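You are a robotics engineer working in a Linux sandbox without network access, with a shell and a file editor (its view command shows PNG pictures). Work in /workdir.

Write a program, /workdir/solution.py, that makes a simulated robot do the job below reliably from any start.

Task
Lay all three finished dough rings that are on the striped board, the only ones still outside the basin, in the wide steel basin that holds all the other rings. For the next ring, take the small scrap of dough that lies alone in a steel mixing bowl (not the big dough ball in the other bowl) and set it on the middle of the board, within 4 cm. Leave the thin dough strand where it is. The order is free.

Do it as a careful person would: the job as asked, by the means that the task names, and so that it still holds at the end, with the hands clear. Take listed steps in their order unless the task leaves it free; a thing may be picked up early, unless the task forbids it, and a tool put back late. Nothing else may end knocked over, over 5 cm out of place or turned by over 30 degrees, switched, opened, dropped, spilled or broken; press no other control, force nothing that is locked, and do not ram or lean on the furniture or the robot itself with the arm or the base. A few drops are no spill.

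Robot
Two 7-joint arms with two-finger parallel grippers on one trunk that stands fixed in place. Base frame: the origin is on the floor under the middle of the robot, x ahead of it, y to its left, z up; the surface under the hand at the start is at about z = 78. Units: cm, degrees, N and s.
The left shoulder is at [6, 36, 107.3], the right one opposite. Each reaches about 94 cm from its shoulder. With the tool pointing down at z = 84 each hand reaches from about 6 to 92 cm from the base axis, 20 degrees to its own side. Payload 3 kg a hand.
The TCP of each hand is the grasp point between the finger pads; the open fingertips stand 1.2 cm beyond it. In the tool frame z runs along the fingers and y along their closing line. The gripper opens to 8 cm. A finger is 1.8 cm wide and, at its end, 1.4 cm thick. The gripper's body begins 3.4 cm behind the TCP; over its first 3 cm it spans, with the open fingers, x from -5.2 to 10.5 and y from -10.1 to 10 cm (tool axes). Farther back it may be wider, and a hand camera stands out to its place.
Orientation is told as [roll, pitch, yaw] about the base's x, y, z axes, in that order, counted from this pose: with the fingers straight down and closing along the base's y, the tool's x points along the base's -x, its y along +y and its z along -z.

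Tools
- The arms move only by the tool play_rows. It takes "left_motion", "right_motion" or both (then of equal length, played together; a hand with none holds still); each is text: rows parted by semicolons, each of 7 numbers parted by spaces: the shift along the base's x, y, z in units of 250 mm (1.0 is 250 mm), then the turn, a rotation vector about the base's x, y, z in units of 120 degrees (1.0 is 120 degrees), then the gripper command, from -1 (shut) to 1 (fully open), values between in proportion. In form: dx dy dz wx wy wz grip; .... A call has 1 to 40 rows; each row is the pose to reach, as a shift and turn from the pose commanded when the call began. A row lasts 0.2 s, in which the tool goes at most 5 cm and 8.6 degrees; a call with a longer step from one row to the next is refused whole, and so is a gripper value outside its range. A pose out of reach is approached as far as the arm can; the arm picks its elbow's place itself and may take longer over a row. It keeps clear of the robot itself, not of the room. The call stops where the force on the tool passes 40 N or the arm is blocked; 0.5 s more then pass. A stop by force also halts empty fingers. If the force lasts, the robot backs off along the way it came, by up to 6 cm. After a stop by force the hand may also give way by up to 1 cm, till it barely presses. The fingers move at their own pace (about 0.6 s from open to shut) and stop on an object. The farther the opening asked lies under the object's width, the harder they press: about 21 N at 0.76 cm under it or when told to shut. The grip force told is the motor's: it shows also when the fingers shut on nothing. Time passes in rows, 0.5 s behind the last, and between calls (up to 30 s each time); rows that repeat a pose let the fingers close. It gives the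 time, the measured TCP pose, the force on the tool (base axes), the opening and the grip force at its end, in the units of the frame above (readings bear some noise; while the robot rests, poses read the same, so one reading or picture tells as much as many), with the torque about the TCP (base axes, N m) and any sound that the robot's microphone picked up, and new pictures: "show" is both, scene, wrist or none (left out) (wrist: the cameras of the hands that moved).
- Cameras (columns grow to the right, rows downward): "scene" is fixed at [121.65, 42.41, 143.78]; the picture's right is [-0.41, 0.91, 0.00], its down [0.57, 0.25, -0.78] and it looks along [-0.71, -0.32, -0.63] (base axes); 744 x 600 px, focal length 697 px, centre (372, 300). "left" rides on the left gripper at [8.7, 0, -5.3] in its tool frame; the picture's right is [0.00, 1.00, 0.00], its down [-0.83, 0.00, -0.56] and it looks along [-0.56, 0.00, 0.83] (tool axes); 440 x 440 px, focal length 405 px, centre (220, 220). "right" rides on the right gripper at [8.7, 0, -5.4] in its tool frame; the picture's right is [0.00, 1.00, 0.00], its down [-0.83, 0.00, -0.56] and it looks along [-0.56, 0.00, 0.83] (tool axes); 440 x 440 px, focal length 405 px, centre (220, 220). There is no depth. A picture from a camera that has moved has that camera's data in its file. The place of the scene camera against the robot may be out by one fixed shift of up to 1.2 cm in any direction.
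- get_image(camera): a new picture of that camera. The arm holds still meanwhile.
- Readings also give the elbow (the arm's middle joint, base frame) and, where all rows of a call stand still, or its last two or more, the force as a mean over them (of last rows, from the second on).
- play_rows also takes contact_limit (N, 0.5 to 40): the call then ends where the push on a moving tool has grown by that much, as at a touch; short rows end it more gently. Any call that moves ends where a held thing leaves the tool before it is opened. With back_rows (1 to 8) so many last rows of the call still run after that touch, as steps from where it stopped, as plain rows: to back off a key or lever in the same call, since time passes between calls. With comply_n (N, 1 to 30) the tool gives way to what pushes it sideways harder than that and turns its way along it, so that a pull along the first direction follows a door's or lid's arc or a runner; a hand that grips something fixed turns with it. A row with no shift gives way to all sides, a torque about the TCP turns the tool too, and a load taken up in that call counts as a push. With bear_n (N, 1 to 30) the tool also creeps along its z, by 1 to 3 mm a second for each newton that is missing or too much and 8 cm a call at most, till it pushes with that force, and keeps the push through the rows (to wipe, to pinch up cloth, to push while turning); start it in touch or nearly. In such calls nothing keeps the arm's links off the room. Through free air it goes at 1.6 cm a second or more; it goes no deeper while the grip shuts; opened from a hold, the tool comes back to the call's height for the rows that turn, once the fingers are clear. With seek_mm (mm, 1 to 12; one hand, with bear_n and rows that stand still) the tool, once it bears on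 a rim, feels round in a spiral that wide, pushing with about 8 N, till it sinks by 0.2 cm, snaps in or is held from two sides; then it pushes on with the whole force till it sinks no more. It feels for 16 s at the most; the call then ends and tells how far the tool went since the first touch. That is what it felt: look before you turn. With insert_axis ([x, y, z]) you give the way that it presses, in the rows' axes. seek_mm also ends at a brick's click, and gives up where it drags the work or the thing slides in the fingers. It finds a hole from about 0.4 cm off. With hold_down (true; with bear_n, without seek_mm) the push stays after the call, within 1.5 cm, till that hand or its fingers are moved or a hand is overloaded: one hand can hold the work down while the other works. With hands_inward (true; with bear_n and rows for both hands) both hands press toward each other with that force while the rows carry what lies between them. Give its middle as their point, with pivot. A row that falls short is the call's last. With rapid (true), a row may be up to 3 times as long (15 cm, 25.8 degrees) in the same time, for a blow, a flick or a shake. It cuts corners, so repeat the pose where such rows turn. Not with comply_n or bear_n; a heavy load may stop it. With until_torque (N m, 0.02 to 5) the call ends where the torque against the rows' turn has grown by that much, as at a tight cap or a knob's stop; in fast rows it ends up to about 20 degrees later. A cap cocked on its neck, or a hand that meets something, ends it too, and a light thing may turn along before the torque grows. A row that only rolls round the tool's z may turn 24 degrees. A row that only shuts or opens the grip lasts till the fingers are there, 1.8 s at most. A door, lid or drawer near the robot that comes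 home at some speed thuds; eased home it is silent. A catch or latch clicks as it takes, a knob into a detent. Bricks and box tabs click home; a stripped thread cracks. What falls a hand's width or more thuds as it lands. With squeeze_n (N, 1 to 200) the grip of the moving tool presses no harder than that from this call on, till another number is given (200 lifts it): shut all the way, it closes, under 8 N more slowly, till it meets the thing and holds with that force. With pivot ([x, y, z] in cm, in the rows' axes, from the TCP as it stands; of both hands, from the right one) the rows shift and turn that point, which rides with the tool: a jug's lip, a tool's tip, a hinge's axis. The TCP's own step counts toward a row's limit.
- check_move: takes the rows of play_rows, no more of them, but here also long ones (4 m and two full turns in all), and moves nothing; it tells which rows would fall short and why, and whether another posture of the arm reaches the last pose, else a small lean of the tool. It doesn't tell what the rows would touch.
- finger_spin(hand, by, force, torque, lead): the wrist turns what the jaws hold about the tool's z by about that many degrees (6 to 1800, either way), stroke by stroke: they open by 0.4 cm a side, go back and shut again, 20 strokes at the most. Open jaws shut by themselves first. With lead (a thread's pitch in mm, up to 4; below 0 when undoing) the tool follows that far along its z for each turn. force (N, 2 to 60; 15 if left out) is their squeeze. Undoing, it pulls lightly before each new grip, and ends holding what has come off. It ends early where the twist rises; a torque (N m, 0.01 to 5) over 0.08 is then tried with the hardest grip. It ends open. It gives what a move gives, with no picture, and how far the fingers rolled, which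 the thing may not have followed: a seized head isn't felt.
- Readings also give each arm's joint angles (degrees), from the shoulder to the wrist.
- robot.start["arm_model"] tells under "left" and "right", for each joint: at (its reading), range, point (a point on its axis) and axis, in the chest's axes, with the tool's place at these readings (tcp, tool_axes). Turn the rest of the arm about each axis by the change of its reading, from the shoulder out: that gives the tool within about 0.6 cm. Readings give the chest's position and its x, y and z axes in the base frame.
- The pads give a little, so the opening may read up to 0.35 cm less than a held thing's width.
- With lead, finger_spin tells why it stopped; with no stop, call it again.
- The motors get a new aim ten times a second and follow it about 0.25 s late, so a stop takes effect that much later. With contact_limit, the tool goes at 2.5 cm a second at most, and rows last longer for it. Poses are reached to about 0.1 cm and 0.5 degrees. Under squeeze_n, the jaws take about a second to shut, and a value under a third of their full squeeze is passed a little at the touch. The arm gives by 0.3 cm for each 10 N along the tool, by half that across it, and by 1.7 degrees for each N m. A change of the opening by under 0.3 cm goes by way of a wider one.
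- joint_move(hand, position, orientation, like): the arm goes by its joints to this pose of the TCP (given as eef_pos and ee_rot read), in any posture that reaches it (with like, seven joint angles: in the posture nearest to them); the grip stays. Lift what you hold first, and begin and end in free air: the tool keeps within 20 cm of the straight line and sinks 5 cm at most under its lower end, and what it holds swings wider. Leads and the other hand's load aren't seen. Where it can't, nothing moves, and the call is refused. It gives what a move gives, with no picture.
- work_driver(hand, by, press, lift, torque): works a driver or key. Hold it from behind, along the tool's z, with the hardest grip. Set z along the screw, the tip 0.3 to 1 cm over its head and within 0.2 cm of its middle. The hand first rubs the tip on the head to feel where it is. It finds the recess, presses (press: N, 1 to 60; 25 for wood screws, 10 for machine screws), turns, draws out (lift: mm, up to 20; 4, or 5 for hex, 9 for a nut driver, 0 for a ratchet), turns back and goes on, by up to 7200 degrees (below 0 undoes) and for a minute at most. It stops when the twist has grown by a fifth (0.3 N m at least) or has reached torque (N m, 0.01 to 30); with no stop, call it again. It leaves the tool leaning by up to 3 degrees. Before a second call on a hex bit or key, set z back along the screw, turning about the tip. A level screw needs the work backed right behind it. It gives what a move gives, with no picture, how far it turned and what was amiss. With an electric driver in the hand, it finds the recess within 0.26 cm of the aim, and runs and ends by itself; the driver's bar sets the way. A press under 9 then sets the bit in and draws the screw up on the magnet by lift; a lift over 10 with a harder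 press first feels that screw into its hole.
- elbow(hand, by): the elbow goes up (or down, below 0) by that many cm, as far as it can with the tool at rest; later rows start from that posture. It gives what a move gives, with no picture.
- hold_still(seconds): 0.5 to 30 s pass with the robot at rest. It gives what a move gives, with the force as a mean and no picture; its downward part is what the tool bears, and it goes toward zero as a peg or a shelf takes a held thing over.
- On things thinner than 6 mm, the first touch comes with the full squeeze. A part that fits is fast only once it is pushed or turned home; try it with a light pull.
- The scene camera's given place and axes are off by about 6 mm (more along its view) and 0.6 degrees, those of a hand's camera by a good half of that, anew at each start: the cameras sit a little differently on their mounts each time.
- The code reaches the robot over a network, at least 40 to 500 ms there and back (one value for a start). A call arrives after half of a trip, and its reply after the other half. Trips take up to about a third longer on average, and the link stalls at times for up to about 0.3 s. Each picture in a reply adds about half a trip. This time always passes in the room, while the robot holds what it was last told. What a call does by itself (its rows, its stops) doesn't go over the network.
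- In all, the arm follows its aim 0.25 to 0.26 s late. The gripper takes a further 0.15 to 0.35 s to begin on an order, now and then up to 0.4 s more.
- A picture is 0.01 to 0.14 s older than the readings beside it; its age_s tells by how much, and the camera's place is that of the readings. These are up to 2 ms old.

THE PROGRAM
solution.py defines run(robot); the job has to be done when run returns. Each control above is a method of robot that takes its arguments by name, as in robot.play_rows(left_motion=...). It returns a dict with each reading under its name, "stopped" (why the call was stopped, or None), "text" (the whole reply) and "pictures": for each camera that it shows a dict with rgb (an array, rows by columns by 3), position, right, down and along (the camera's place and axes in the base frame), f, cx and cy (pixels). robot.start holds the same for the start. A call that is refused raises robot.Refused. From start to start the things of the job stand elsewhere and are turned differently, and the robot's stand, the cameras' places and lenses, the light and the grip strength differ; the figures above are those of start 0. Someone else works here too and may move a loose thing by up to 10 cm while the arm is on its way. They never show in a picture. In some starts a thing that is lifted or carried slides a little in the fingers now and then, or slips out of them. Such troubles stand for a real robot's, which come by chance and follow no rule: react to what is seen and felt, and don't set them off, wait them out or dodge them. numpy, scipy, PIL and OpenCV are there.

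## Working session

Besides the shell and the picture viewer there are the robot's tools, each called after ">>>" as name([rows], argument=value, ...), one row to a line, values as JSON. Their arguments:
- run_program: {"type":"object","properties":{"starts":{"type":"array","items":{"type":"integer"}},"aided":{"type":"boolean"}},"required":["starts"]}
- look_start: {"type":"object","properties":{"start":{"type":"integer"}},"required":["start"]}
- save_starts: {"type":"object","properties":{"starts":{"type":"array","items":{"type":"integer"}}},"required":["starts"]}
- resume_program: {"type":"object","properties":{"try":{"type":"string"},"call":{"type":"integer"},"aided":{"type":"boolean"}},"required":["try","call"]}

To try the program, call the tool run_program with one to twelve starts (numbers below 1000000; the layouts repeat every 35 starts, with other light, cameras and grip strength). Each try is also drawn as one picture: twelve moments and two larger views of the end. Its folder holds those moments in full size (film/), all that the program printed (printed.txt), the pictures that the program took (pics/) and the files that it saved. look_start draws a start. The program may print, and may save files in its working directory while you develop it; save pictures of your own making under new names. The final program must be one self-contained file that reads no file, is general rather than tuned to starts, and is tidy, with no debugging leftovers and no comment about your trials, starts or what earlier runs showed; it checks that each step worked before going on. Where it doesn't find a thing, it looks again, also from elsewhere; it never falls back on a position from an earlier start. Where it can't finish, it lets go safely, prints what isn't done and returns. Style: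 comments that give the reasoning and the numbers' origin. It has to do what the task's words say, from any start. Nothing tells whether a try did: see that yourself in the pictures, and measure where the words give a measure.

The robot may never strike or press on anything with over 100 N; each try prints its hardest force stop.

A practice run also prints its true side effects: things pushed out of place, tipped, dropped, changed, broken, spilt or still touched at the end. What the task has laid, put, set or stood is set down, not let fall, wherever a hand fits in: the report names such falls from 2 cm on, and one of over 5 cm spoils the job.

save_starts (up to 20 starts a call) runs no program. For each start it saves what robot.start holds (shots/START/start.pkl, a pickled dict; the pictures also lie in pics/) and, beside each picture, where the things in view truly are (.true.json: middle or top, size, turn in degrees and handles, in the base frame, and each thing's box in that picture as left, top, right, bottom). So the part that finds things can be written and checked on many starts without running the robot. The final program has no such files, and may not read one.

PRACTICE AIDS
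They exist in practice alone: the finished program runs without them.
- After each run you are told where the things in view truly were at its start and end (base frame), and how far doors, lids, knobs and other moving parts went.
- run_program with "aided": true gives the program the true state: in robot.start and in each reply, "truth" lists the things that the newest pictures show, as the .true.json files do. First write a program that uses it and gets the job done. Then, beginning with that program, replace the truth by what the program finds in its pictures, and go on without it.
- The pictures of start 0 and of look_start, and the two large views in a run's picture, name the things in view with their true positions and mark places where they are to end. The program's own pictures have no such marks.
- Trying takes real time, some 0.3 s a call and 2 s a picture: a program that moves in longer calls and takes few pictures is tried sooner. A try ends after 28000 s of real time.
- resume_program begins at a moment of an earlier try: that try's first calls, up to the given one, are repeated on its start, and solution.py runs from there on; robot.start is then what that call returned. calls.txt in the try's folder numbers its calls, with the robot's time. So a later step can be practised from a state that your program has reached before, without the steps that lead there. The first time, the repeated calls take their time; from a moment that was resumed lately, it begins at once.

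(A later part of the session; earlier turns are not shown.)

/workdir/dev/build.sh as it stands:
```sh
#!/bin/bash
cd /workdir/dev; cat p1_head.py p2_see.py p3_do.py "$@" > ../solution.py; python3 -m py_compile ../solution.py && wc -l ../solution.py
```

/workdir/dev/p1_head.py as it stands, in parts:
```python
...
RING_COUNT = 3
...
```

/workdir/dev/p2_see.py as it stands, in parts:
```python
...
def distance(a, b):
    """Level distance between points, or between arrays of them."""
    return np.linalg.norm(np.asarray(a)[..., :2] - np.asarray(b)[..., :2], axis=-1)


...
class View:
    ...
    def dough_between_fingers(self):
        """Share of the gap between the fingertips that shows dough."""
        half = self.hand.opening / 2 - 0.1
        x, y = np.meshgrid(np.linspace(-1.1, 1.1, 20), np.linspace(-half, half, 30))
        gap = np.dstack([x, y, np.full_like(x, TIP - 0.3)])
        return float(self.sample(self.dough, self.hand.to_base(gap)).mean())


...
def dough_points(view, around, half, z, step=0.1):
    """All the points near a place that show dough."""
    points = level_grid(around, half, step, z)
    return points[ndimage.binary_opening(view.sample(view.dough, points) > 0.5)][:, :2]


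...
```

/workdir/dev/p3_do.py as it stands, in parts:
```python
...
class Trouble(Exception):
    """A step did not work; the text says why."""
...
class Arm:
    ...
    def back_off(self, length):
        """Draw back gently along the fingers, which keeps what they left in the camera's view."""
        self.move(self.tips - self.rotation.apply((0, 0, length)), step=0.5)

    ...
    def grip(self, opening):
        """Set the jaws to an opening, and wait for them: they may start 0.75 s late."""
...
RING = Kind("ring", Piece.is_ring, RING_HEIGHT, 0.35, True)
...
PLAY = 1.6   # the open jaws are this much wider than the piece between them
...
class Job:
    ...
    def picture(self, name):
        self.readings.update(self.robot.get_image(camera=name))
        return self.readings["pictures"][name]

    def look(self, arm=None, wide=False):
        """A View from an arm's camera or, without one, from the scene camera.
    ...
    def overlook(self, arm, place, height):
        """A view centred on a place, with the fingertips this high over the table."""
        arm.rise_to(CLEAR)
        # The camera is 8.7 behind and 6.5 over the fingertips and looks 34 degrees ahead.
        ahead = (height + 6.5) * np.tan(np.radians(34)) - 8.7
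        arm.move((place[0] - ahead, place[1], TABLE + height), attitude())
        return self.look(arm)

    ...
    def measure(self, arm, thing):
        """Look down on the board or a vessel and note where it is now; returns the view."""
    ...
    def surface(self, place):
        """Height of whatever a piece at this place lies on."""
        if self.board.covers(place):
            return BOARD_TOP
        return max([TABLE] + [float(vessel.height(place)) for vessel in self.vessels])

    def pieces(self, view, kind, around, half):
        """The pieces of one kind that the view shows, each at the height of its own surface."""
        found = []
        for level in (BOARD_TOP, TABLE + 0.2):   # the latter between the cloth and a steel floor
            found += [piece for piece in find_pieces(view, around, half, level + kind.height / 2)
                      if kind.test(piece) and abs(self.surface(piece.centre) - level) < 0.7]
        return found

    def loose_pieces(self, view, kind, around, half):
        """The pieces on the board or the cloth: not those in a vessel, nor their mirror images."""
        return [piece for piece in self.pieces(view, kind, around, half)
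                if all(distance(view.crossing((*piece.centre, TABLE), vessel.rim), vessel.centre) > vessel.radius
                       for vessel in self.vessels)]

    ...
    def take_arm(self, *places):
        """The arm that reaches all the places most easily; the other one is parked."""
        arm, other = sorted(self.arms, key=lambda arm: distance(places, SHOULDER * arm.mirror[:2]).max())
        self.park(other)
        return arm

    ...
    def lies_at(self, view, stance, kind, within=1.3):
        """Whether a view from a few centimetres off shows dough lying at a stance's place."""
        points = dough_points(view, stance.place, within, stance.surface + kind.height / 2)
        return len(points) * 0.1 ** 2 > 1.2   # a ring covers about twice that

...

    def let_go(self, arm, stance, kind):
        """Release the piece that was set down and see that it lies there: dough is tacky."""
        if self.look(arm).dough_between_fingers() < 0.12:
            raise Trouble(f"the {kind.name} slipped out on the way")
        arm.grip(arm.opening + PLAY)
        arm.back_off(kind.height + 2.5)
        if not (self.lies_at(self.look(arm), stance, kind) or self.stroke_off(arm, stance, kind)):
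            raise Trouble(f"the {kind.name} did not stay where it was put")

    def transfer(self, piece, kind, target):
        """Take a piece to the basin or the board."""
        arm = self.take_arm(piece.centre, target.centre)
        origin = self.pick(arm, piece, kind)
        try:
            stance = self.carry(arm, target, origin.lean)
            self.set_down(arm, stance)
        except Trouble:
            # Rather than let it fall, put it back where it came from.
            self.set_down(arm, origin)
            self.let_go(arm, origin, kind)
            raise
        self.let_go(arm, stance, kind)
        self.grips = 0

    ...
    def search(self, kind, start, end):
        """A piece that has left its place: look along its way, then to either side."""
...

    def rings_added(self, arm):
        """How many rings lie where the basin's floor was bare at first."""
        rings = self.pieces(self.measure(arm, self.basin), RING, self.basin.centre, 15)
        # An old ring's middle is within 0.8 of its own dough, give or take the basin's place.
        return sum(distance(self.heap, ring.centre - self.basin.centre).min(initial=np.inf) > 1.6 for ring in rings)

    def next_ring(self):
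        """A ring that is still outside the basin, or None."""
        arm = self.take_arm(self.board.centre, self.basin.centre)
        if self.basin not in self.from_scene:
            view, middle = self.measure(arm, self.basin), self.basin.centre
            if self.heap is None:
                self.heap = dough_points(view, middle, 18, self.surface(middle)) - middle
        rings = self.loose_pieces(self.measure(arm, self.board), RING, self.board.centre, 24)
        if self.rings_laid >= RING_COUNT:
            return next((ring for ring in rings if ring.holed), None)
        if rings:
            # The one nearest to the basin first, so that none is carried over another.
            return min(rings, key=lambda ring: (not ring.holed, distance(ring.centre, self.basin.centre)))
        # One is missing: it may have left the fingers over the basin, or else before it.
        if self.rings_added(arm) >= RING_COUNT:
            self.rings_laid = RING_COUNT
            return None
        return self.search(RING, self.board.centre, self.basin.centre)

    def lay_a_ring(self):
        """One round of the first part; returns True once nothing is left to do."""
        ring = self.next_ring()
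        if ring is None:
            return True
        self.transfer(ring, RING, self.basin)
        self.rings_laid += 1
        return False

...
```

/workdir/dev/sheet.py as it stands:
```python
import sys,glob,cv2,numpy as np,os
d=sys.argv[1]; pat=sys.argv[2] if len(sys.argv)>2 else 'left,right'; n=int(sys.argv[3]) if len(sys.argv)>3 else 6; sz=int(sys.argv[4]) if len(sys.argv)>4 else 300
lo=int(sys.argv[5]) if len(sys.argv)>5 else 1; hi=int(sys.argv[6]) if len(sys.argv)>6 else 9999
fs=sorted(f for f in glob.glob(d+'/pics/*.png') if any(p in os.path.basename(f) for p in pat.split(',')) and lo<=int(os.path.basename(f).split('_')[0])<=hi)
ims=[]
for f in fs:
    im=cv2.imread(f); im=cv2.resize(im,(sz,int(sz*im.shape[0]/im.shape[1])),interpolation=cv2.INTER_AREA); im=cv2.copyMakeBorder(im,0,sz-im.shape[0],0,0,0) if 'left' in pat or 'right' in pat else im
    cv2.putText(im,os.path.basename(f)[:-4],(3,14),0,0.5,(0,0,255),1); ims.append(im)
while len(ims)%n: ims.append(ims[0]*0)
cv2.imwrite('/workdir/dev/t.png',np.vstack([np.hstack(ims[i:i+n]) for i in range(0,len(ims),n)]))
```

```bash
cd /workdir; grep -n "stroke\|lies_at\|RAISED\|rings_added\|search" runs/033_*/log.txt | cut -c1-200; grep -n -B3 "rings_added" runs/033_start34/log.txt | cut -c1-1500; python3 dev/sheet.py runs/033_start34 right 6 280 20 300
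```

```text
runs/033_start2/log.txt:49:  pick [right Piece([48.97  7.  ] w2.40 l2.69 a3.6 h1 c0) ring] RAISED Trouble('the ring did not come up with the hand')
runs/033_start2/log.txt:85:  lies_at [ St([48.59  7.64] y-70 l0) ring] -> False
runs/033_start2/log.txt:106:  lies_at [ St([ 68.75 -22.62] y0 l0) ring] -> True
runs/033_start2/log.txt:138:  lies_at [ St([41.97  3.98] y40 l0) ring] -> False
runs/033_start2/log.txt:160:  lies_at [ St([ 64.75 -22.62] y0 l0) ring] -> True
runs/033_start2/log.txt:192:  lies_at [ St([37.97  9.  ] y40 l0) ring] -> False
runs/033_start2/log.txt:216:  lies_at [ St([ 72.75 -22.62] y0 l0) ring] -> True
runs/033_start30/log.txt:46:  lies_at [ St([48.86 12.07] y-30 l0) ring] -> False
runs/033_start30/log.txt:67:  lies_at [ St([ 68.62 -17.5 ] y0 l0) ring] -> True
runs/033_start30/log.txt:102:  lies_at [ St([41.92  9.01] y40 l0) ring] -> False
runs/033_start30/log.txt:125:  lies_at [ St([ 65.12 -17.5 ] y0 l0) ring] -> True
runs/033_start30/log.txt:158:  lies_at [ St([37.92 14.  ] y40 l0) ring] -> False
runs/033_start30/log.txt:181:  lies_at [ St([ 72.62 -17.5 ] y0 l0) ring] -> True
runs/033_start34/log.txt:47:  lies_at [ St([48.93 12.05] y-40 l0) ring] -> False
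runs/033_start34/log.txt:67:  lies_at [ St([ 68.5  -17.62] y0 l0) ring] -> True
runs/033_start34/log.txt:99:  lies_at [ St([41.88  8.97] y30 l0) ring] -> False
runs/033_start34/log.txt:122:  lies_at [ St([ 72.   -17.62] y0 l0) ring] -> False
runs/033_start34/log.txt:127:  lies_at [ St([ 72.   -17.62] y0 l0) ring] -> False
runs/033_start34/log.txt:128:  stroke_off [right St([ 72.   -17.62] y0 l0) ring] -> False
runs/033_start34/log.txt:164:  lies_at [ St([37.89 13.92] y40 l0) ring] -> False
runs/033_start34/log.txt:185:  lies_at [ St([ 64.5  -17.62] y0 l0) ring] -> False
runs/033_start34/log.txt:190:  lies_at [ St([ 64.5  -17.62] y0 l0) ring] -> False
runs/033_start34/log.txt:191:  stroke_off [right St([ 64.5  -17.62] y0 l0) ring] -> False
runs/033_start34/log.txt:208:  rings_added [right] -> 2
runs/033_start34/log.txt:226:  search [ring [43.5  17.75] [ 68.5  -17.62]] -> None
runs/033_start5/log.txt:46:  lies_at [ St([48.91 17.09] y-30 l0) ring] -> False
runs/033_start5/log.txt:67:  lies_at [ St([ 68.75 -12.88] y0 l0) ring] -> True
runs/033_start5/log.txt:98:  lies_at [ St([41.99 13.95] y40 l0) ring] -> False
runs/033_start5/log.txt:121:  lies_at [ St([ 64.75 -12.88] y0 l0) ring] -> True
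runs/033_start5/log.txt:155:  lies_at [ St([37.99 18.94] y40 l0) ring] -> False
runs/033_start5/log.txt:177:  lies_at [ St([ 72.75 -12.88] y0 l0) ring] -> True
205-125 image scene
206-  find_again [] -> V(B[ 69.25 -17.12] f0.80 d59)
207-  pieces [ ring [ 68.5  -17.62] 15] -> [Piece([ 63.85 -14.23] w2.17 l2.54 a2.4 h1 c0) Piece([67.78 -3.6 ] w1.85 l2.28 a2.6 h1 c0) Piece([68.81 -5.93] w1.95 l2.37 a2.7 h1 c0) Piece([70.19 -3.92] w1.90 l2.12 a2.4 h1 c0) Piece([71.59 -5.99] w1.95 l2.30 a2.6 h1 c0) Piece([73.85 -5.74] w1.66 l2.69 a2.8 h1 c0) Piece([74.02 -7.45] w2.05 l2.63 a3.0 h1 c0) Piece([ 75.09 -29.61] w2.40 l2.91 a3.0 h1 c0) Piece([ 75.1  -28.24] w1.75 l2.89 a2.7 h1 c0) Piece([74.9  -4.87] w2.00 l2.22 a2.7 h1 c0) Piece([75.94 -8.8 ] w2.05 l2.41 a2.8 h1 c0) Piece([ 75.86 -23.41] w1.95 l2.38 a2.6 h1 c0) Piece([76.88 -6.37] w2.05 l2.47 a2.8 h1 c0) Piece([ 77.26 -25.86] w2.37 l2.61 a2.9 h1 c0) Piece([ 77.57 -28.37] w2.60 l2.93 a3.4 h1 c0) Piece([ 77.56 -22.35] w1.70 l2.77 a2.9 h1 c0) Piece([ 78.01 -23.57] w2.13 l2.36 a2.7 h1 c0) Piece([ 78.05 -10.11] w2.00 l2.20 a2.6 h1 c0) Piece([ 79.06 -25.  ] w2.23 l3.27 a3.7 h1 c0) Piece([78.95 -7.73] w2.02 l2.30 a2.7 h1 c0) Piece([ 78.97 -12.4 ] w1.80 l2.12 a2.4 h1 c0) Piece([ 79.62 -26.51] w2.43 l2.93 a3.4 h1 c0) Piece([ 79.53 -21.77] w2.34 l2.65 a3.2 h1 c0) Piece([ 79.48 -14.76] w2.10 l2.62 a3.1 h1 c0) Piece([ 79.93 -11.03] w1.75 l2.10 a2.3 h1 c0) Piece([ 80.19 -19.49] w1.95 l2.28 a2.6 h1 c0) Piece([ 80.16 -17.26] w2.20 l2.38 a2.9 h1 c0) Piece([ 80.6  -13.42] w1.90 l2.29 a2.6 h1 c0) Piece([ 80.98 -23.94] w2.25 l2.54 a2.9 h1 c0) Piece([ 81.05 -15.72] w1.75 l2.17 a2.4 h1 c0) Piece([ 81.95 -21.6 ] w1.95 l2.30 a2.6 h1 c0) Piece([ 82.17 -14.39] w1.75 l2.20 a2.5 h1 c0) Piec
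208:  rings_added [right] -> 2
```

View /workdir/dev/t.png

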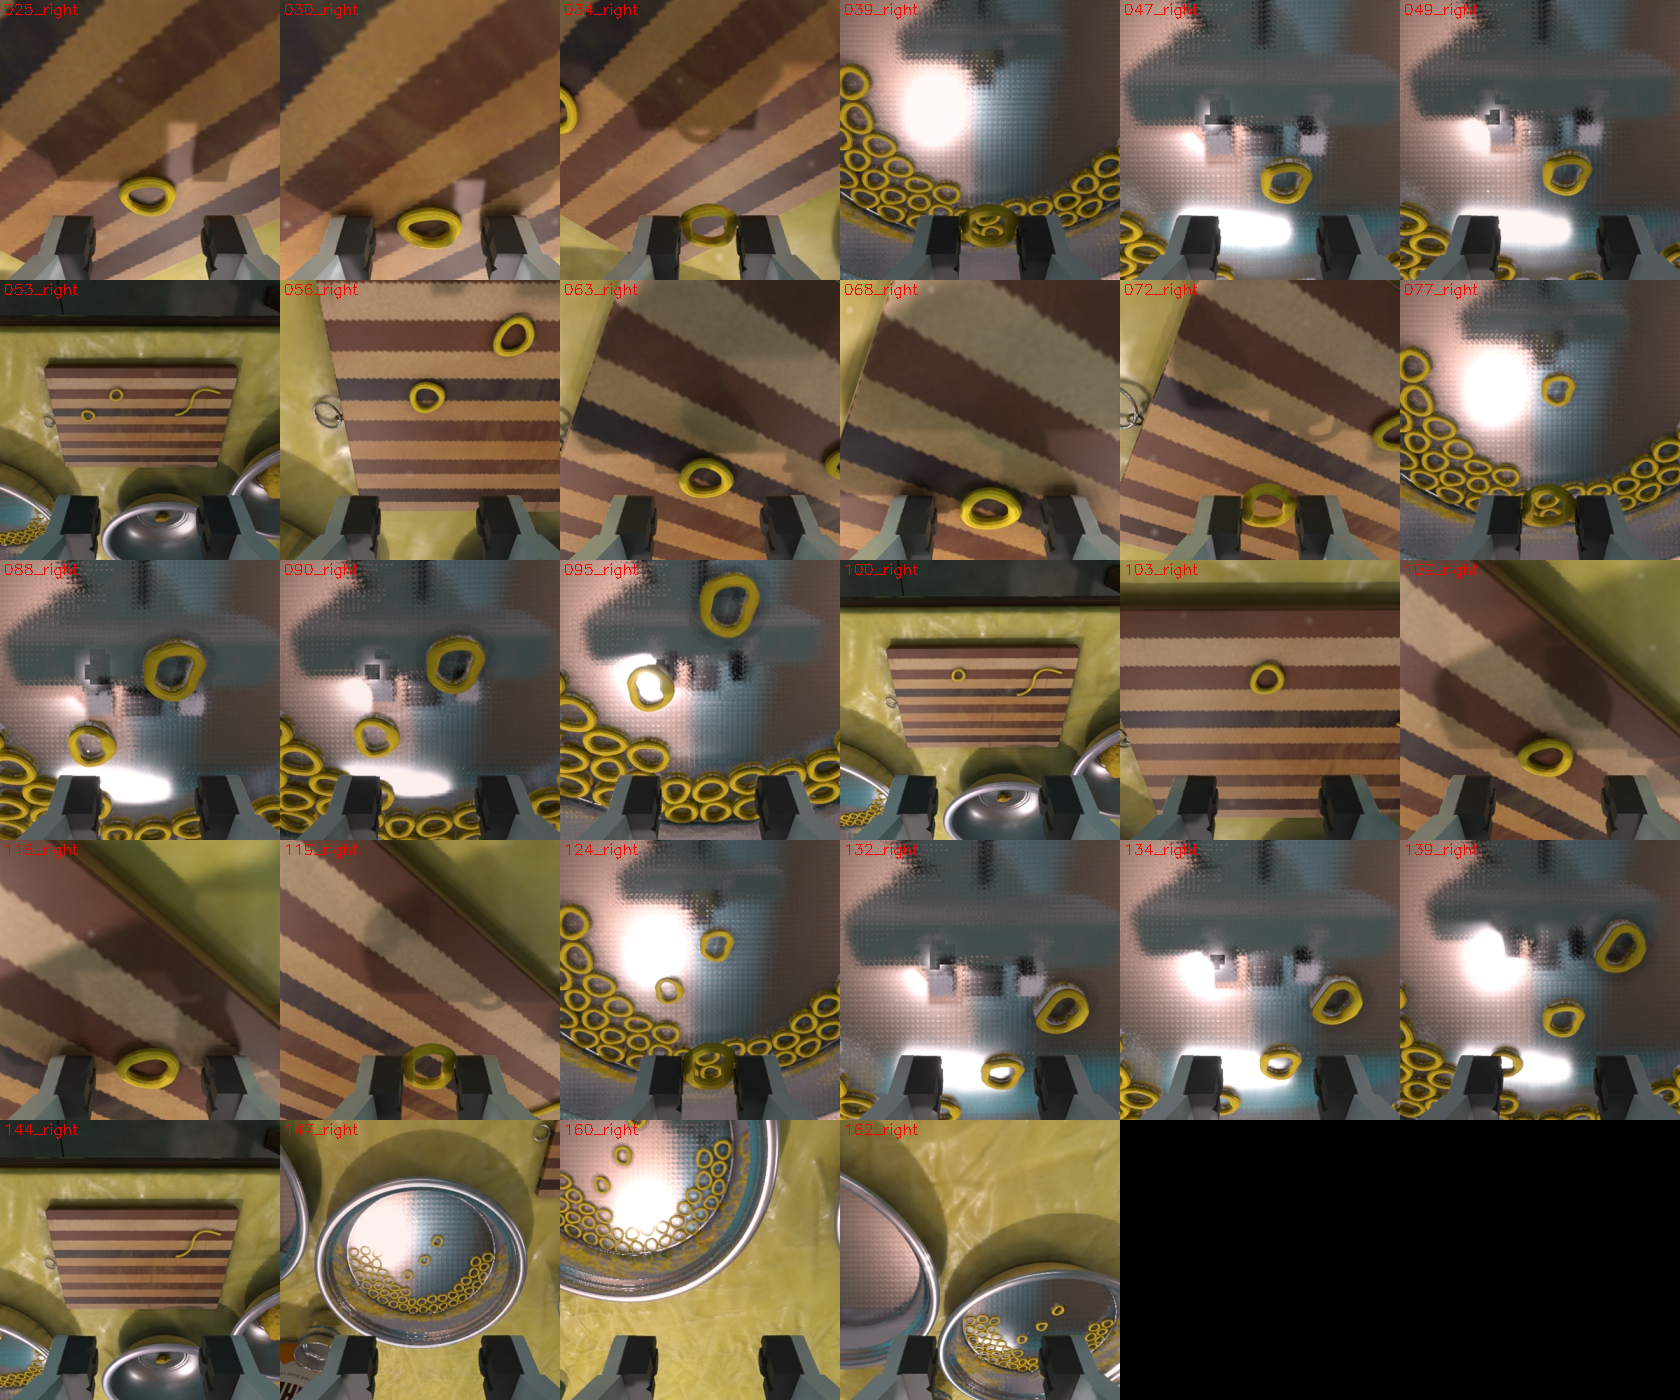

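```bash
cd /workdir/dev
python3 - <<'EOF'
s=open('p3_do_v2.txt').read()
a=s.index("    def let_go("); b=s.index("    def transfer(")
s=s[:a]+'''    def let_go(self, arm, stance, kind):
        """Release the piece that was set down and see that it stays there: dough is tacky."""
        if self.look(arm).dough_between_fingers() < 0.12:
            raise Trouble(f"the {kind.name} slipped out on the way")
        arm.grip(arm.opening + PLAY)
        arm.back_off(kind.height + 2.5)
        if not self.lies_at(self.look(arm), stance, kind):
            raise Trouble(f"the {kind.name} did not stay where it was put")

'''+s[b:]
old=s[s.index("    def rings_added("):s.index("    def next_ring(")]
s=s.replace(old,'''    def rings_added(self):
        """How many rings lie where the basin's floor was bare at first."""
        arm = self.take_arm(self.basin.centre)
        self.measure(arm, self.basin)
        # From this low the floor just fills the picture, and the rings' holes show.
        rings = self.pieces(self.overlook(arm, self.basin.centre, 20), RING, self.basin.centre, 15)
        # An old ring's middle is within 0.8 of its own dough, give or take the basin's place.
        return sum(distance(self.heap, ring.centre - self.basin.centre).min(initial=np.inf) > 1.6 for ring in rings)

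''')
s=s.replace('''        # One is missing: it may have left the fingers over the basin, or else before it.
        if self.rings_added(arm) >= RING_COUNT:
            self.rings_laid = RING_COUNT
            return None
        return self.search(RING, self.board.centre, self.basin.centre)
''','''        # One is missing: it may have left the fingers on the way, or else over the basin.
        ring = self.search(RING, self.board.centre, self.basin.centre)
        if ring is None:
            self.rings_laid = max(self.rings_laid, self.rings_added())
        return ring
''')
open('p3_do.py','w').write(s)
s=open('wrap.py').read().replace("stroke_off ","")
open('wrap.py','w').write(s)
EOF
diff p3_do_v2.txt p3_do.py
cat > inj3.py <<'EOF'

# ---- injection: treat the second ring as lost after its release, so that the basin is counted
_lg=Job.let_go; N=[0]
def let_go(self,arm,stance,kind):
    _lg(self,arm,stance,kind)
    N[0]+=1
    if N[0]==2: raise Trouble('pretend')
Job.let_go=let_go
Job.set_the_scrap=lambda self: True
EOF
./build.sh wrap.py inj3.py
```

```text
451c451
<         """Release the piece that was set down and see that it stays there."""
---
>         """Release the piece that was set down and see that it stays there: dough is tacky."""
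454,463c454,457
<         for _ in range(2):
<             arm.grip(arm.opening + PLAY)
<             arm.back_off(kind.height + 2.5)
<             if self.lies_at(self.look(arm), stance, kind):
<                 return
<             # It clings to a finger: down again, to wipe it off on the surface.
<             arm.lower_to(stance.tips(over=1.2))
<             arm.touch(stance.tips()[2])
<             arm.move(arm.tips + (-FINGER_WIDTH / 2, 0, 0), step=0.2, within=0.2)
<         raise Trouble(f"the {kind.name} did not stay where it was put")
---
>         arm.grip(arm.opening + PLAY)
>         arm.back_off(kind.height + 2.5)
>         if not self.lies_at(self.look(arm), stance, kind):
>             raise Trouble(f"the {kind.name} did not stay where it was put")
507c501
<     def rings_added(self, arm):
---
>     def rings_added(self):
509c503,506
<         rings = self.pieces(self.measure(arm, self.basin), RING, self.basin.centre, 15)
---
>         arm = self.take_arm(self.basin.centre)
>         self.measure(arm, self.basin)
>         # From this low the floor just fills the picture, and the rings' holes show.
>         rings = self.pieces(self.overlook(arm, self.basin.centre, 20), RING, self.basin.centre, 15)
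526,530c523,527
<         # One is missing: it may have left the fingers over the basin, or else before it.
<         if self.rings_added(arm) >= RING_COUNT:
<             self.rings_laid = RING_COUNT
<             return None
<         return self.search(RING, self.board.centre, self.basin.centre)
---
>         # One is missing: it may have left the fingers on the way, or else over the basin.
>         ring = self.search(RING, self.board.centre, self.basin.centre)
>         if ring is None:
>             self.rings_laid = max(self.rings_laid, self.rings_added())
>         return ring
1031 ../solution.py
```

>>> run_program(starts=[34,3,8,13,22,27], aided=true)

```text
start 34: the program ran to its end; ended at 247 s after 150 calls; force stops 0; side effects: none; picture: runs/034_start34/film.png
truly, at the start (base frame, cm): dough scrap middle [71.2, 23.1, 79.2]; striped board top [44.0, 18.0, 79.6], turned 90.0 degrees; dough ring middle [42.0, 9.0, 79.8]; basin top [68.7, -17.5, 78.4], turned 90.0 degrees; dough ring middle [49.0, 12.0, 79.8]; dough ring middle [38.0, 14.0, 79.8]; steel mixing bowl middle [71.0, 23.0, 82.1], turned 90.0 degrees; steel mixing bowl middle [56.0, 47.5, 82.1], turned 90.0 degrees; wide steel basin middle [68.7, -17.5, 82.0], turned 90.0 degrees; dough ball middle [56.5, 47.0, 80.5]; striped board middle [44.0, 17.7, 78.8], turned 90.0 degrees; dough ring middle [66.7, -26.4, 78.6]; dough ring middle [66.1, -28.8, 78.6]; dough ring middle [69.4, -26.8, 78.6]; dough ring middle [66.6, -31.3, 78.6]; dough ring middle [68.6, -29.2, 78.6]
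truly, at the end (base frame, cm): dough scrap middle [71.2, 23.1, 79.2]; striped board top [44.0, 18.0, 79.6], turned 90.0 degrees; dough ring middle [71.9, -17.8, 78.6]; basin top [68.7, -17.5, 78.4], turned 90.0 degrees; dough ring middle [68.4, -17.7, 78.6]; dough ring middle [64.5, -17.5, 78.6]
truly, parts that move: hanging ring turns from -1 (shut) to 100 (open) degrees: -0.4 at the start, -0.4 to -0.2 on the way, -0.4 at the end
Done: three rings laid in the basin, and the scrap set on the middle of the board.

start 3: the program ran to its end; ended at 223 s after 128 calls; force stops 0; side effects: none; picture: runs/034_start3/film.png
truly, at the start (base frame, cm): dough scrap middle [71.2, 23.1, 79.2]; striped board top [44.0, 18.0, 79.6], turned 90.0 degrees; dough ring middle [42.0, 9.0, 79.8]; basin top [68.7, -17.5, 78.4], turned 90.0 degrees; dough ring middle [49.0, 12.0, 79.8]; dough ring middle [38.0, 14.0, 79.8]; steel mixing bowl middle [71.0, 23.0, 82.1], turned 90.0 degrees; striped board middle [44.0, 17.7, 78.8], turned 90.0 degrees; dough strand middle [38.9, 27.0, 79.8]; steel mixing bowl middle [56.0, 47.5, 82.1], turned 90.0 degrees; wide steel basin middle [68.7, -17.5, 82.0], turned 90.0 degrees; dough ball middle [56.5, 47.0, 80.5]; dough ring middle [68.8, -5.9, 78.6]; dough ring middle [73.9, -7.4, 78.6]; dough ring middle [71.7, -6.0, 78.6]; dough ring middle [76.0, -8.8, 78.6]
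truly, at the end (base frame, cm): dough scrap middle [71.2, 23.1, 79.2]; striped board top [44.0, 18.0, 79.6], turned 90.0 degrees; dough ring middle [64.3, -17.7, 78.6]; basin top [68.7, -17.5, 78.4], turned 90.0 degrees; dough ring middle [68.4, -17.8, 78.6]; dough ring middle [72.4, -17.8, 78.6]
truly, parts that move: hanging ring turns from -1 (shut) to 100 (open) degrees: -0.4 at the start, -0.4 to -0.2 on the way, -0.4 at the end
Done: three rings laid in the basin, and the scrap set on the middle of the board.

start 8: the program ran to its end; ended at 276 s after 151 calls; force stops 0; side effects: none; picture: runs/034_start8/film.png
truly, at the start (base frame, cm): dough scrap middle [71.2, 33.1, 79.2]; striped board top [44.0, 28.0, 79.6], turned 90.0 degrees; dough ring middle [42.0, 19.0, 79.8]; basin top [68.7, -7.5, 78.4], turned 90.0 degrees; dough ring middle [49.0, 22.0, 79.8]; dough ring middle [38.0, 24.0, 79.8]; hanging ring middle [44.3, 11.5, 78.5], turned to -0.4 degrees (shut -1.0, open 100.0); steel mixing bowl middle [56.0, 57.5, 82.1], turned 90.0 degrees; dough ball middle [56.5, 57.0, 80.5]; dough strand middle [38.9, 37.0, 79.8]; steel mixing bowl middle [71.0, 33.0, 82.1], turned 90.0 degrees; striped board middle [44.0, 27.7, 78.8], turned 90.0 degrees; wide steel basin middle [68.7, -7.5, 82.0], turned 90.0 degrees; dough ring middle [67.7, 6.4, 78.6]; dough ring middle [66.7, -16.4, 78.6]; dough ring middle [68.8, 4.1, 78.6]
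truly, at the end (base frame, cm): dough scrap middle [71.2, 33.1, 79.2]; striped board top [44.0, 28.0, 79.6], turned 90.0 degrees; dough ring middle [72.2, -7.5, 78.6]; basin top [68.7, -7.5, 78.4], turned 90.0 degrees; dough ring middle [68.4, -7.5, 78.6]; dough ring middle [64.3, -7.5, 78.6]
truly, parts that move: hanging ring turns from -1 (shut) to 100 (open) degrees: -0.4 at the start, -0.4 to -0.2 on the way, -0.4 at the end
Done: three rings laid in the basin, and the scrap set on the middle of the board.

start 13: the program ran to its end; ended at 222 s after 128 calls; force stops 0; side effects: none; picture: runs/034_start13/film.png
truly, at the start (base frame, cm): dough scrap middle [71.2, 18.1, 79.2]; striped board top [44.0, 13.0, 79.6], turned 90.0 degrees; dough ring middle [42.0, 4.0, 79.8]; basin top [68.7, -22.5, 78.4], turned 90.0 degrees; dough ring middle [49.0, 7.0, 79.8]; dough ring middle [38.0, 9.0, 79.8]; steel mixing bowl middle [56.0, 42.5, 82.1], turned 90.0 degrees; dough ball middle [56.5, 42.0, 80.5]; steel mixing bowl middle [71.0, 18.0, 82.1], turned 90.0 degrees; wide steel basin middle [68.7, -22.5, 82.0], turned 90.0 degrees; dough strand middle [38.9, 22.0, 79.8]; dough ring middle [68.8, -10.9, 78.6]; striped board middle [44.0, 12.7, 78.8], turned 90.0 degrees; dough ring middle [67.7, -8.5, 78.6]; dough ring middle [71.7, -11.0, 78.6]; dough ring middle [70.1, -9.0, 78.6]
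truly, at the end (base frame, cm): dough scrap middle [71.2, 18.1, 79.2]; striped board top [44.0, 13.0, 79.6], turned 90.0 degrees; dough ring middle [65.0, -22.7, 78.6]; basin top [68.7, -22.5, 78.4], turned 90.0 degrees; dough ring middle [68.8, -22.6, 78.6]; dough ring middle [72.6, -22.6, 78.6]
truly, parts that move: hanging ring turns from -1 (shut) to 100 (open) degrees: -0.4 at the start, -0.4 to -0.2 on the way, -0.4 at the end
Done: three rings laid in the basin, and the scrap set on the middle of the board.

start 22: the program ran to its end; ended at 233 s after 130 calls; force stops 0; side effects: none; picture: runs/034_start22/film.png
truly, at the start (base frame, cm): dough scrap middle [71.2, 23.1, 79.2]; striped board top [44.0, 18.0, 79.6], turned 90.0 degrees; dough ring middle [42.0, 9.0, 79.8]; basin top [68.7, -17.5, 78.4], turned 90.0 degrees; dough ring middle [49.0, 12.0, 79.8]; dough ring middle [38.0, 14.0, 79.8]; wide steel basin middle [68.7, -17.5, 82.0], turned 90.0 degrees; dough ring middle [66.7, -26.4, 78.6]; dough ring middle [66.1, -28.8, 78.6]; hanging ring middle [44.3, 1.5, 78.5], turned to -0.4 degrees (shut -1.0, open 100.0); dough ring middle [69.4, -26.9, 78.6]; dough ring middle [66.6, -31.3, 78.6]; dough ring middle [68.8, -5.9, 78.6]; dough ring middle [68.6, -29.2, 78.6]; dough ring middle [67.7, -3.6, 78.6]; striped board middle [44.0, 17.7, 78.8], turned 90.0 degrees
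truly, at the end (base frame, cm): dough scrap middle [71.2, 23.1, 79.2]; striped board top [44.0, 18.0, 79.6], turned 90.0 degrees; dough ring middle [64.2, -17.7, 78.6]; basin top [68.7, -17.5, 78.4], turned 90.0 degrees; dough ring middle [68.3, -17.5, 78.6]; dough ring middle [72.1, -17.4, 78.6]
truly, parts that move: hanging ring turns from -1 (shut) to 100 (open) degrees: -0.4 at the start, -0.4 to -0.2 on the way, -0.4 at the end
Done: three rings laid in the basin, and the scrap set on the middle of the board.

start 27: the program ran to its end; ended at 269 s after 136 calls; force stops 0; side effects: none; picture: runs/034_start27/film.png
truly, at the start (base frame, cm): dough scrap middle [71.2, 23.1, 79.2]; striped board top [44.0, 18.0, 79.6], turned 90.0 degrees; dough ring middle [42.0, 9.0, 79.8]; basin top [68.7, -17.5, 78.4], turned 90.0 degrees; dough ring middle [49.0, 12.0, 79.8]; dough ring middle [38.0, 14.0, 79.8]; steel mixing bowl middle [71.0, 23.0, 82.1], turned 90.0 degrees; steel mixing bowl middle [56.0, 47.5, 82.1], turned 90.0 degrees; wide steel basin middle [68.7, -17.5, 82.0], turned 90.0 degrees; dough ball middle [56.5, 47.0, 80.5]; dough ring middle [66.7, -26.4, 78.6]; dough ring middle [66.1, -28.8, 78.6]; striped board middle [44.0, 17.7, 78.8], turned 90.0 degrees; dough ring middle [66.6, -31.3, 78.6]; dough ring middle [69.4, -26.8, 78.6]; dough ring middle [68.6, -29.2, 78.6]
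truly, at the end (base frame, cm): dough scrap middle [71.2, 23.1, 79.2]; striped board top [44.0, 18.0, 79.6], turned 90.0 degrees; dough ring middle [65.0, -17.8, 78.6]; basin top [68.7, -17.5, 78.4], turned 90.0 degrees; dough ring middle [68.6, -17.7, 78.6]; dough ring middle [72.7, -17.8, 78.6]
truly, parts that move: hanging ring turns from -1 (shut) to 100 (open) degrees: -0.4 at the start, -0.4 to -0.2 on the way, -0.4 at the end
Done: three rings laid in the basin, and the scrap set on the middle of the board.
```

```bash
cd /workdir; grep -n "RAISED\|rings_added\|search" runs/034_*/log.txt | cut -c1-200; cd dev; ./build.sh; cp ../solution.py clean_v2.py; awk 'length>120' ../solution.py; python3 -m pyflakes ../solution.py 2>&1 | head
```

```text
runs/034_start13/log.txt:206:  search [ring [43.38 12.75] [ 68.5  -22.62]] -> None
runs/034_start13/log.txt:215:  rings_added [] -> 4
runs/034_start22/log.txt:209:  search [ring [43.25 17.75] [ 68.12 -17.62]] -> None
runs/034_start22/log.txt:218:  rings_added [] -> 4
runs/034_start27/log.txt:215:  search [ring [43.5  17.75] [ 68.5  -17.75]] -> None
runs/034_start27/log.txt:224:  rings_added [] -> 4
runs/034_start3/log.txt:207:  search [ring [43.33 17.71] [ 68.38 -17.75]] -> None
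runs/034_start3/log.txt:216:  rings_added [] -> 4
runs/034_start34/log.txt:161:  pick [right Piece([37.9  14.03] w2.30 l2.63 a3.4 h1 c0) ring] RAISED Trouble('the ring did not come up with the hand')
runs/034_start34/log.txt:243:  search [ring [43.5  17.88] [ 68.5  -17.62]] -> None
runs/034_start34/log.txt:252:  rings_added [] -> 4
runs/034_start8/log.txt:46:  pick [right Piece([48.64 22.05] w2.40 l2.66 a3.7 h1 c0) ring] RAISED Trouble('the ring did not come up with the hand')
runs/034_start8/log.txt:244:  search [ring [43.38 28.  ] [68.38 -7.5 ]] -> None
runs/034_start8/log.txt:253:  rings_added [] -> 4
976 ../solution.py
python3.13: No module named pyflakes
```

```bash
cd /workdir; for s in 13 3 8; do grep -B1 "rings_added" runs/034_start$s/log.txt | head -1 | sed 's/Piece/\n/g' | cut -c1-60 | head -12; done; ls runs/034_start13/pics | grep png | tail -4; ls runs/034_start13/pics | grep png | head -9
```

```text
  pieces [ ring [ 68.5  -22.62] 15] -> [
([ 64.92 -22.75] w2.15 l2.46 a1.9 h1 c0) 
([ 66.08 -33.96] w2.22 l2.49 a2.7 h1 c0) 
([ 66.61 -36.42] w2.13 l2.69 a2.8 h1 c0) 
([ 67.49 -35.44] w1.96 l3.07 a3.3 h1 c0) 
([ 68.55 -34.34] w2.39 l2.67 a3.1 h1 c0) 
([ 68.84 -10.96] w2.00 l2.71 a3.1 h1 c0) 
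([70.02 -8.95] w2.10 l2.33 a2.8 h1 c0) 
([ 70.29 -35.26] w1.69 l2.63 a2.8 h1 c0) 
([ 70.94 -33.96] w2.45 l2.66 a3.2 h1 c0) 
([ 71.26 -32.41] w2.12 l2.83 a2.9 h1 c0) 
([ 71.79 -30.91] w2.40 l2.75 a2.9 h1 c0) 
  pieces [ ring [ 68.5  -17.75] 15] -> [
([ 64.27 -17.71] w2.25 l2.41 a2.2 h1 c0) 
([ 66.07 -28.92] w2.27 l2.46 a2.8 h1 c0) 
([ 66.57 -31.38] w2.15 l2.74 a3.0 h1 c0) 
([ 67.48 -30.45] w1.98 l3.12 a3.4 h1 c0) 
([ 68.52 -29.29] w2.35 l2.66 a3.1 h1 c0) 
([68.66 -6.  ] w2.01 l2.43 a2.8 h1 c0) 
([ 69.34 -26.98] w2.35 l3.00 a3.1 h1 c0) 
([70.11 -4.02] w2.10 l2.41 a2.9 h1 c0) 
([ 70.41 -30.21] w1.81 l2.73 a3.1 h1 c0) 
([ 70.91 -28.94] w2.40 l2.61 a3.2 h1 c0) 
([ 71.28 -27.41] w2.05 l2.88 a3.1 h1 c0) 
  pieces [ ring [68.38 -7.5 ] 15] -> [
([64.28 -7.5 ] w2.05 l2.64 a2.4 h1 c0) 
([ 65.98 -18.82] w2.26 l2.39 a2.8 h1 c0) 
([ 66.53 -21.31] w2.20 l2.80 a3.0 h1 c0) 
([ 67.38 -20.38] w1.87 l3.03 a3.4 h1 c0) 
([ 68.39 -19.2 ] w2.32 l2.52 a3.0 h1 c0) 
([68.86  4.06] w1.96 l2.69 a3.1 h1 c0) 
([ 69.24 -16.89] w2.33 l2.96 a3.2 h1 c0) 
([70.2   6.04] w2.15 l2.47 a3.0 h1 c0) 
([ 70.16 -20.15] w1.62 l2.41 a2.5 h1 c0) 
([ 70.83 -18.82] w2.35 l2.58 a3.1 h1 c0) 
([ 71.16 -17.32] w2.02 l2.60 a2.9 h1 c0) 
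144_right.png
147_right.png
148_scene.png
150_right.png
000_left.png
000_right.png
000_scene.png
006_left.png
007_right.png
008_scene.png
012_right.png
013_scene.png
015_right.png
```

```bash
cd /workdir; python3 - <<'EOF'
import cv2,numpy as np
d='runs/034_start13/pics/'
a=[cv2.resize(cv2.imread(d+f),None,fx=2,fy=2) for f in ('012_right.png','150_right.png')]
cv2.imwrite('dev/t.png',np.hstack(a))
EOF
grep -B1 "rings_added" runs/034_start13/log.txt | head -1 | sed 's/Piece/\n/g' | cut -c1-45 | paste - - -
```

```text
  pieces [ ring [ 68.5  -22.62] 15] -> [	([ 64.92 -22.75] w2.15 l2.46 a1.9 h1 c0) 	([ 66.08 -33.96] w2.22 l2.49 a2.7 h1 c0) 
([ 66.61 -36.42] w2.13 l2.69 a2.8 h1 c0) 	([ 67.49 -35.44] w1.96 l3.07 a3.3 h1 c0) 	([ 68.55 -34.34] w2.39 l2.67 a3.1 h1 c0) 
([ 68.84 -10.96] w2.00 l2.71 a3.1 h1 c0) 	([70.02 -8.95] w2.10 l2.33 a2.8 h1 c0) 	([ 70.29 -35.26] w1.69 l2.63 a2.8 h1 c0) 
([ 70.94 -33.96] w2.45 l2.66 a3.2 h1 c0) 	([ 71.26 -32.41] w2.12 l2.83 a2.9 h1 c0) 	([ 71.79 -30.91] w2.40 l2.75 a2.9 h1 c0) 
([ 71.73 -11.  ] w1.97 l2.69 a3.0 h1 c0) 	([ 72.46 -35.95] w2.35 l2.91 a3.6 h1 c0) 	([72.5  -8.89] w1.96 l2.29 a2.6 h1 c0) 
([ 73.   -34.37] w2.04 l3.01 a3.5 h1 c0) 	([ 73.17 -32.97] w2.12 l2.54 a2.9 h1 c0) 	([ 73.49 -31.47] w2.26 l2.93 a3.2 h1 c0) 
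([ 73.6 -10.5] w2.16 l2.85 a3.4 h1 c0) 	([ 73.95 -29.79] w2.33 l2.64 a2.9 h1 c0) 	([ 73.88 -12.42] w1.80 l2.34 a2.6 h1 c0) 
([74.76 -9.81] w1.90 l2.19 a2.6 h1 c0) 	([ 75.08 -34.72] w2.25 l2.51 a3.1 h1 c0) 	([ 75.3  -33.29] w1.66 l2.91 a3.1 h1 c0) 
([ 75.37 -32.02] w2.40 l2.85 a3.3 h1 c0) 	([ 75.75 -30.2 ] w2.44 l2.98 a3.6 h1 c0) 	([ 75.94 -28.46] w2.00 l2.48 a2.7 h1 c0) 
([ 76.06 -13.79] w2.05 l2.54 a3.0 h1 c0) 	([ 76.88 -11.37] w2.20 l2.41 a2.9 h1 c0) 	([ 77.02 -26.1 ] w2.25 l2.66 a3.1 h1 c0) 
([ 77.34 -30.88] w2.15 l2.31 a2.8 h1 c0) 	([ 77.51 -27.44] w1.66 l2.67 a2.8 h1 c0) 	([ 78.87 -17.44] w1.70 l1.96 a2.2 h1 c0) 
([ 79.46 -19.83] w2.20 l2.56 a3.1 h1 c0) 	([ 79.57 -26.84] w2.10 l2.37 a2.9 h1 c0) 	([ 80.33 -24.61] w2.00 l2.64 a3.0 h1 c0) 
([ 80.13 -22.35] w2.10 l2.48 a2.9 h1 c0) 	([ 80.54 -18.54] w2.10 l2.55 a3.0 h1 c0) 	([ 80.98 -20.78] w1.75 l2.23 a2.4 h1 c0) 
([ 81.68 -16.94] w1.69 l2.36 a2.5 h1 c0) 	([ 81.98 -26.75] w2.15 l2.28 a2.8 h1 c0) 	([ 68.75 -22.67] w2.20 l2.57 a2.3 h1 c0) 
([ 72.62 -22.61] w2.20 l2.81 a3.1 h1 c0)]		
```

View /workdir/dev/t.png

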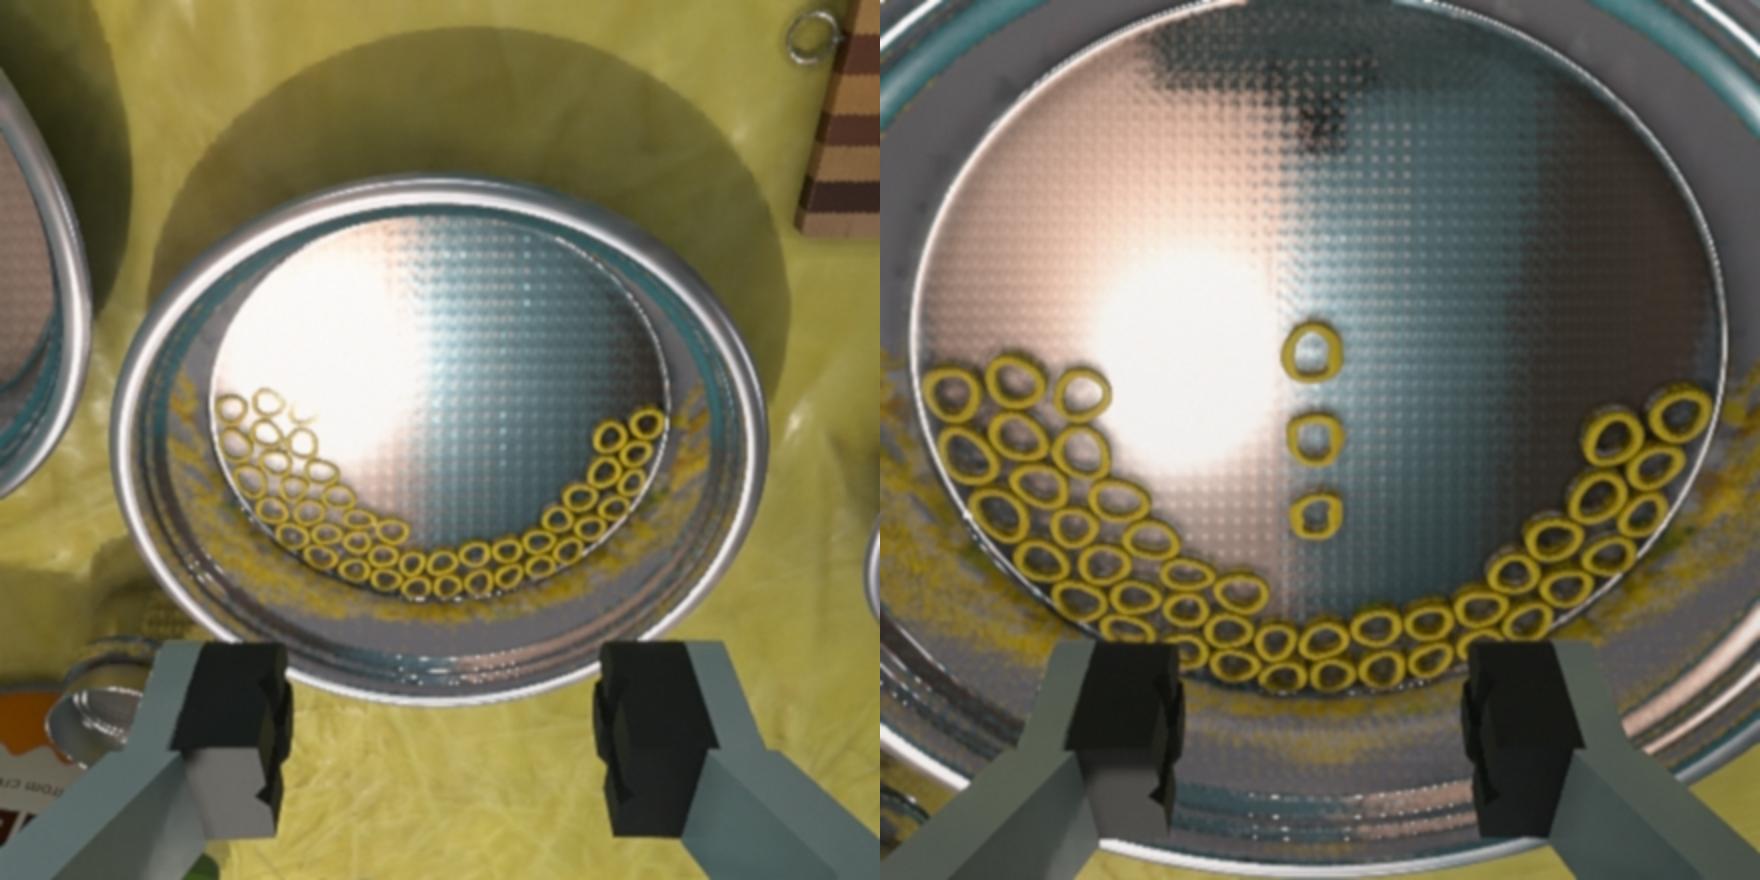

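```bash
cd /workdir/dev
python3 - <<'EOF'
s=open('p3_do.py').read()
old=s[s.index("    def rings_added("):s.index("    def lay_a_ring(")]
s=s.replace(old,'''    def look_into_basin(self):
        """Measure the basin, then view its floor from so low that it fills the picture."""
        arm = self.take_arm(self.board.centre, self.basin.centre)
        self.measure(arm, self.basin)
        return self.overlook(arm, self.basin.centre, 20)

    def rings_added(self):
        """How many rings lie where the basin's floor was bare at first."""
        rings = self.pieces(self.look_into_basin(), RING, self.basin.centre, 15)
        # An old ring's middle is within 0.8 of its own dough, give or take the basin's place.
        return sum(distance(self.heap, ring.centre - self.basin.centre).min(initial=np.inf) > 1.6 for ring in rings)

    def next_ring(self):
        """A ring that is still outside the basin, or None."""
        if self.heap is None:
            view, middle = self.look_into_basin(), self.basin.centre
            self.heap = dough_points(view, middle, 18, self.surface(middle)) - middle
        arm = self.take_arm(self.board.centre, self.basin.centre)
        if self.basin not in self.from_scene:   # it was found anew, by a survey
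            self.measure(arm, self.basin)
        rings = self.loose_pieces(self.measure(arm, self.board), RING, self.board.centre, 24)
        if self.rings_laid >= RING_COUNT:
            return next((ring for ring in rings if ring.holed), None)
        if rings:
            # The one nearest to the basin first, so that none is carried over another.
            return min(rings, key=lambda ring: (not ring.holed, distance(ring.centre, self.basin.centre)))
        # One is missing: it may have left the fingers on the way, or else over the basin.
        ring = self.search(RING, self.board.centre, self.basin.centre)
        if ring is None:
            self.rings_laid = max(self.rings_laid, self.rings_added())
        return ring

''')
open('p3_do.py','w').write(s)
EOF
./build.sh wrap.py inj3.py
```

```text
1035 ../solution.py
```

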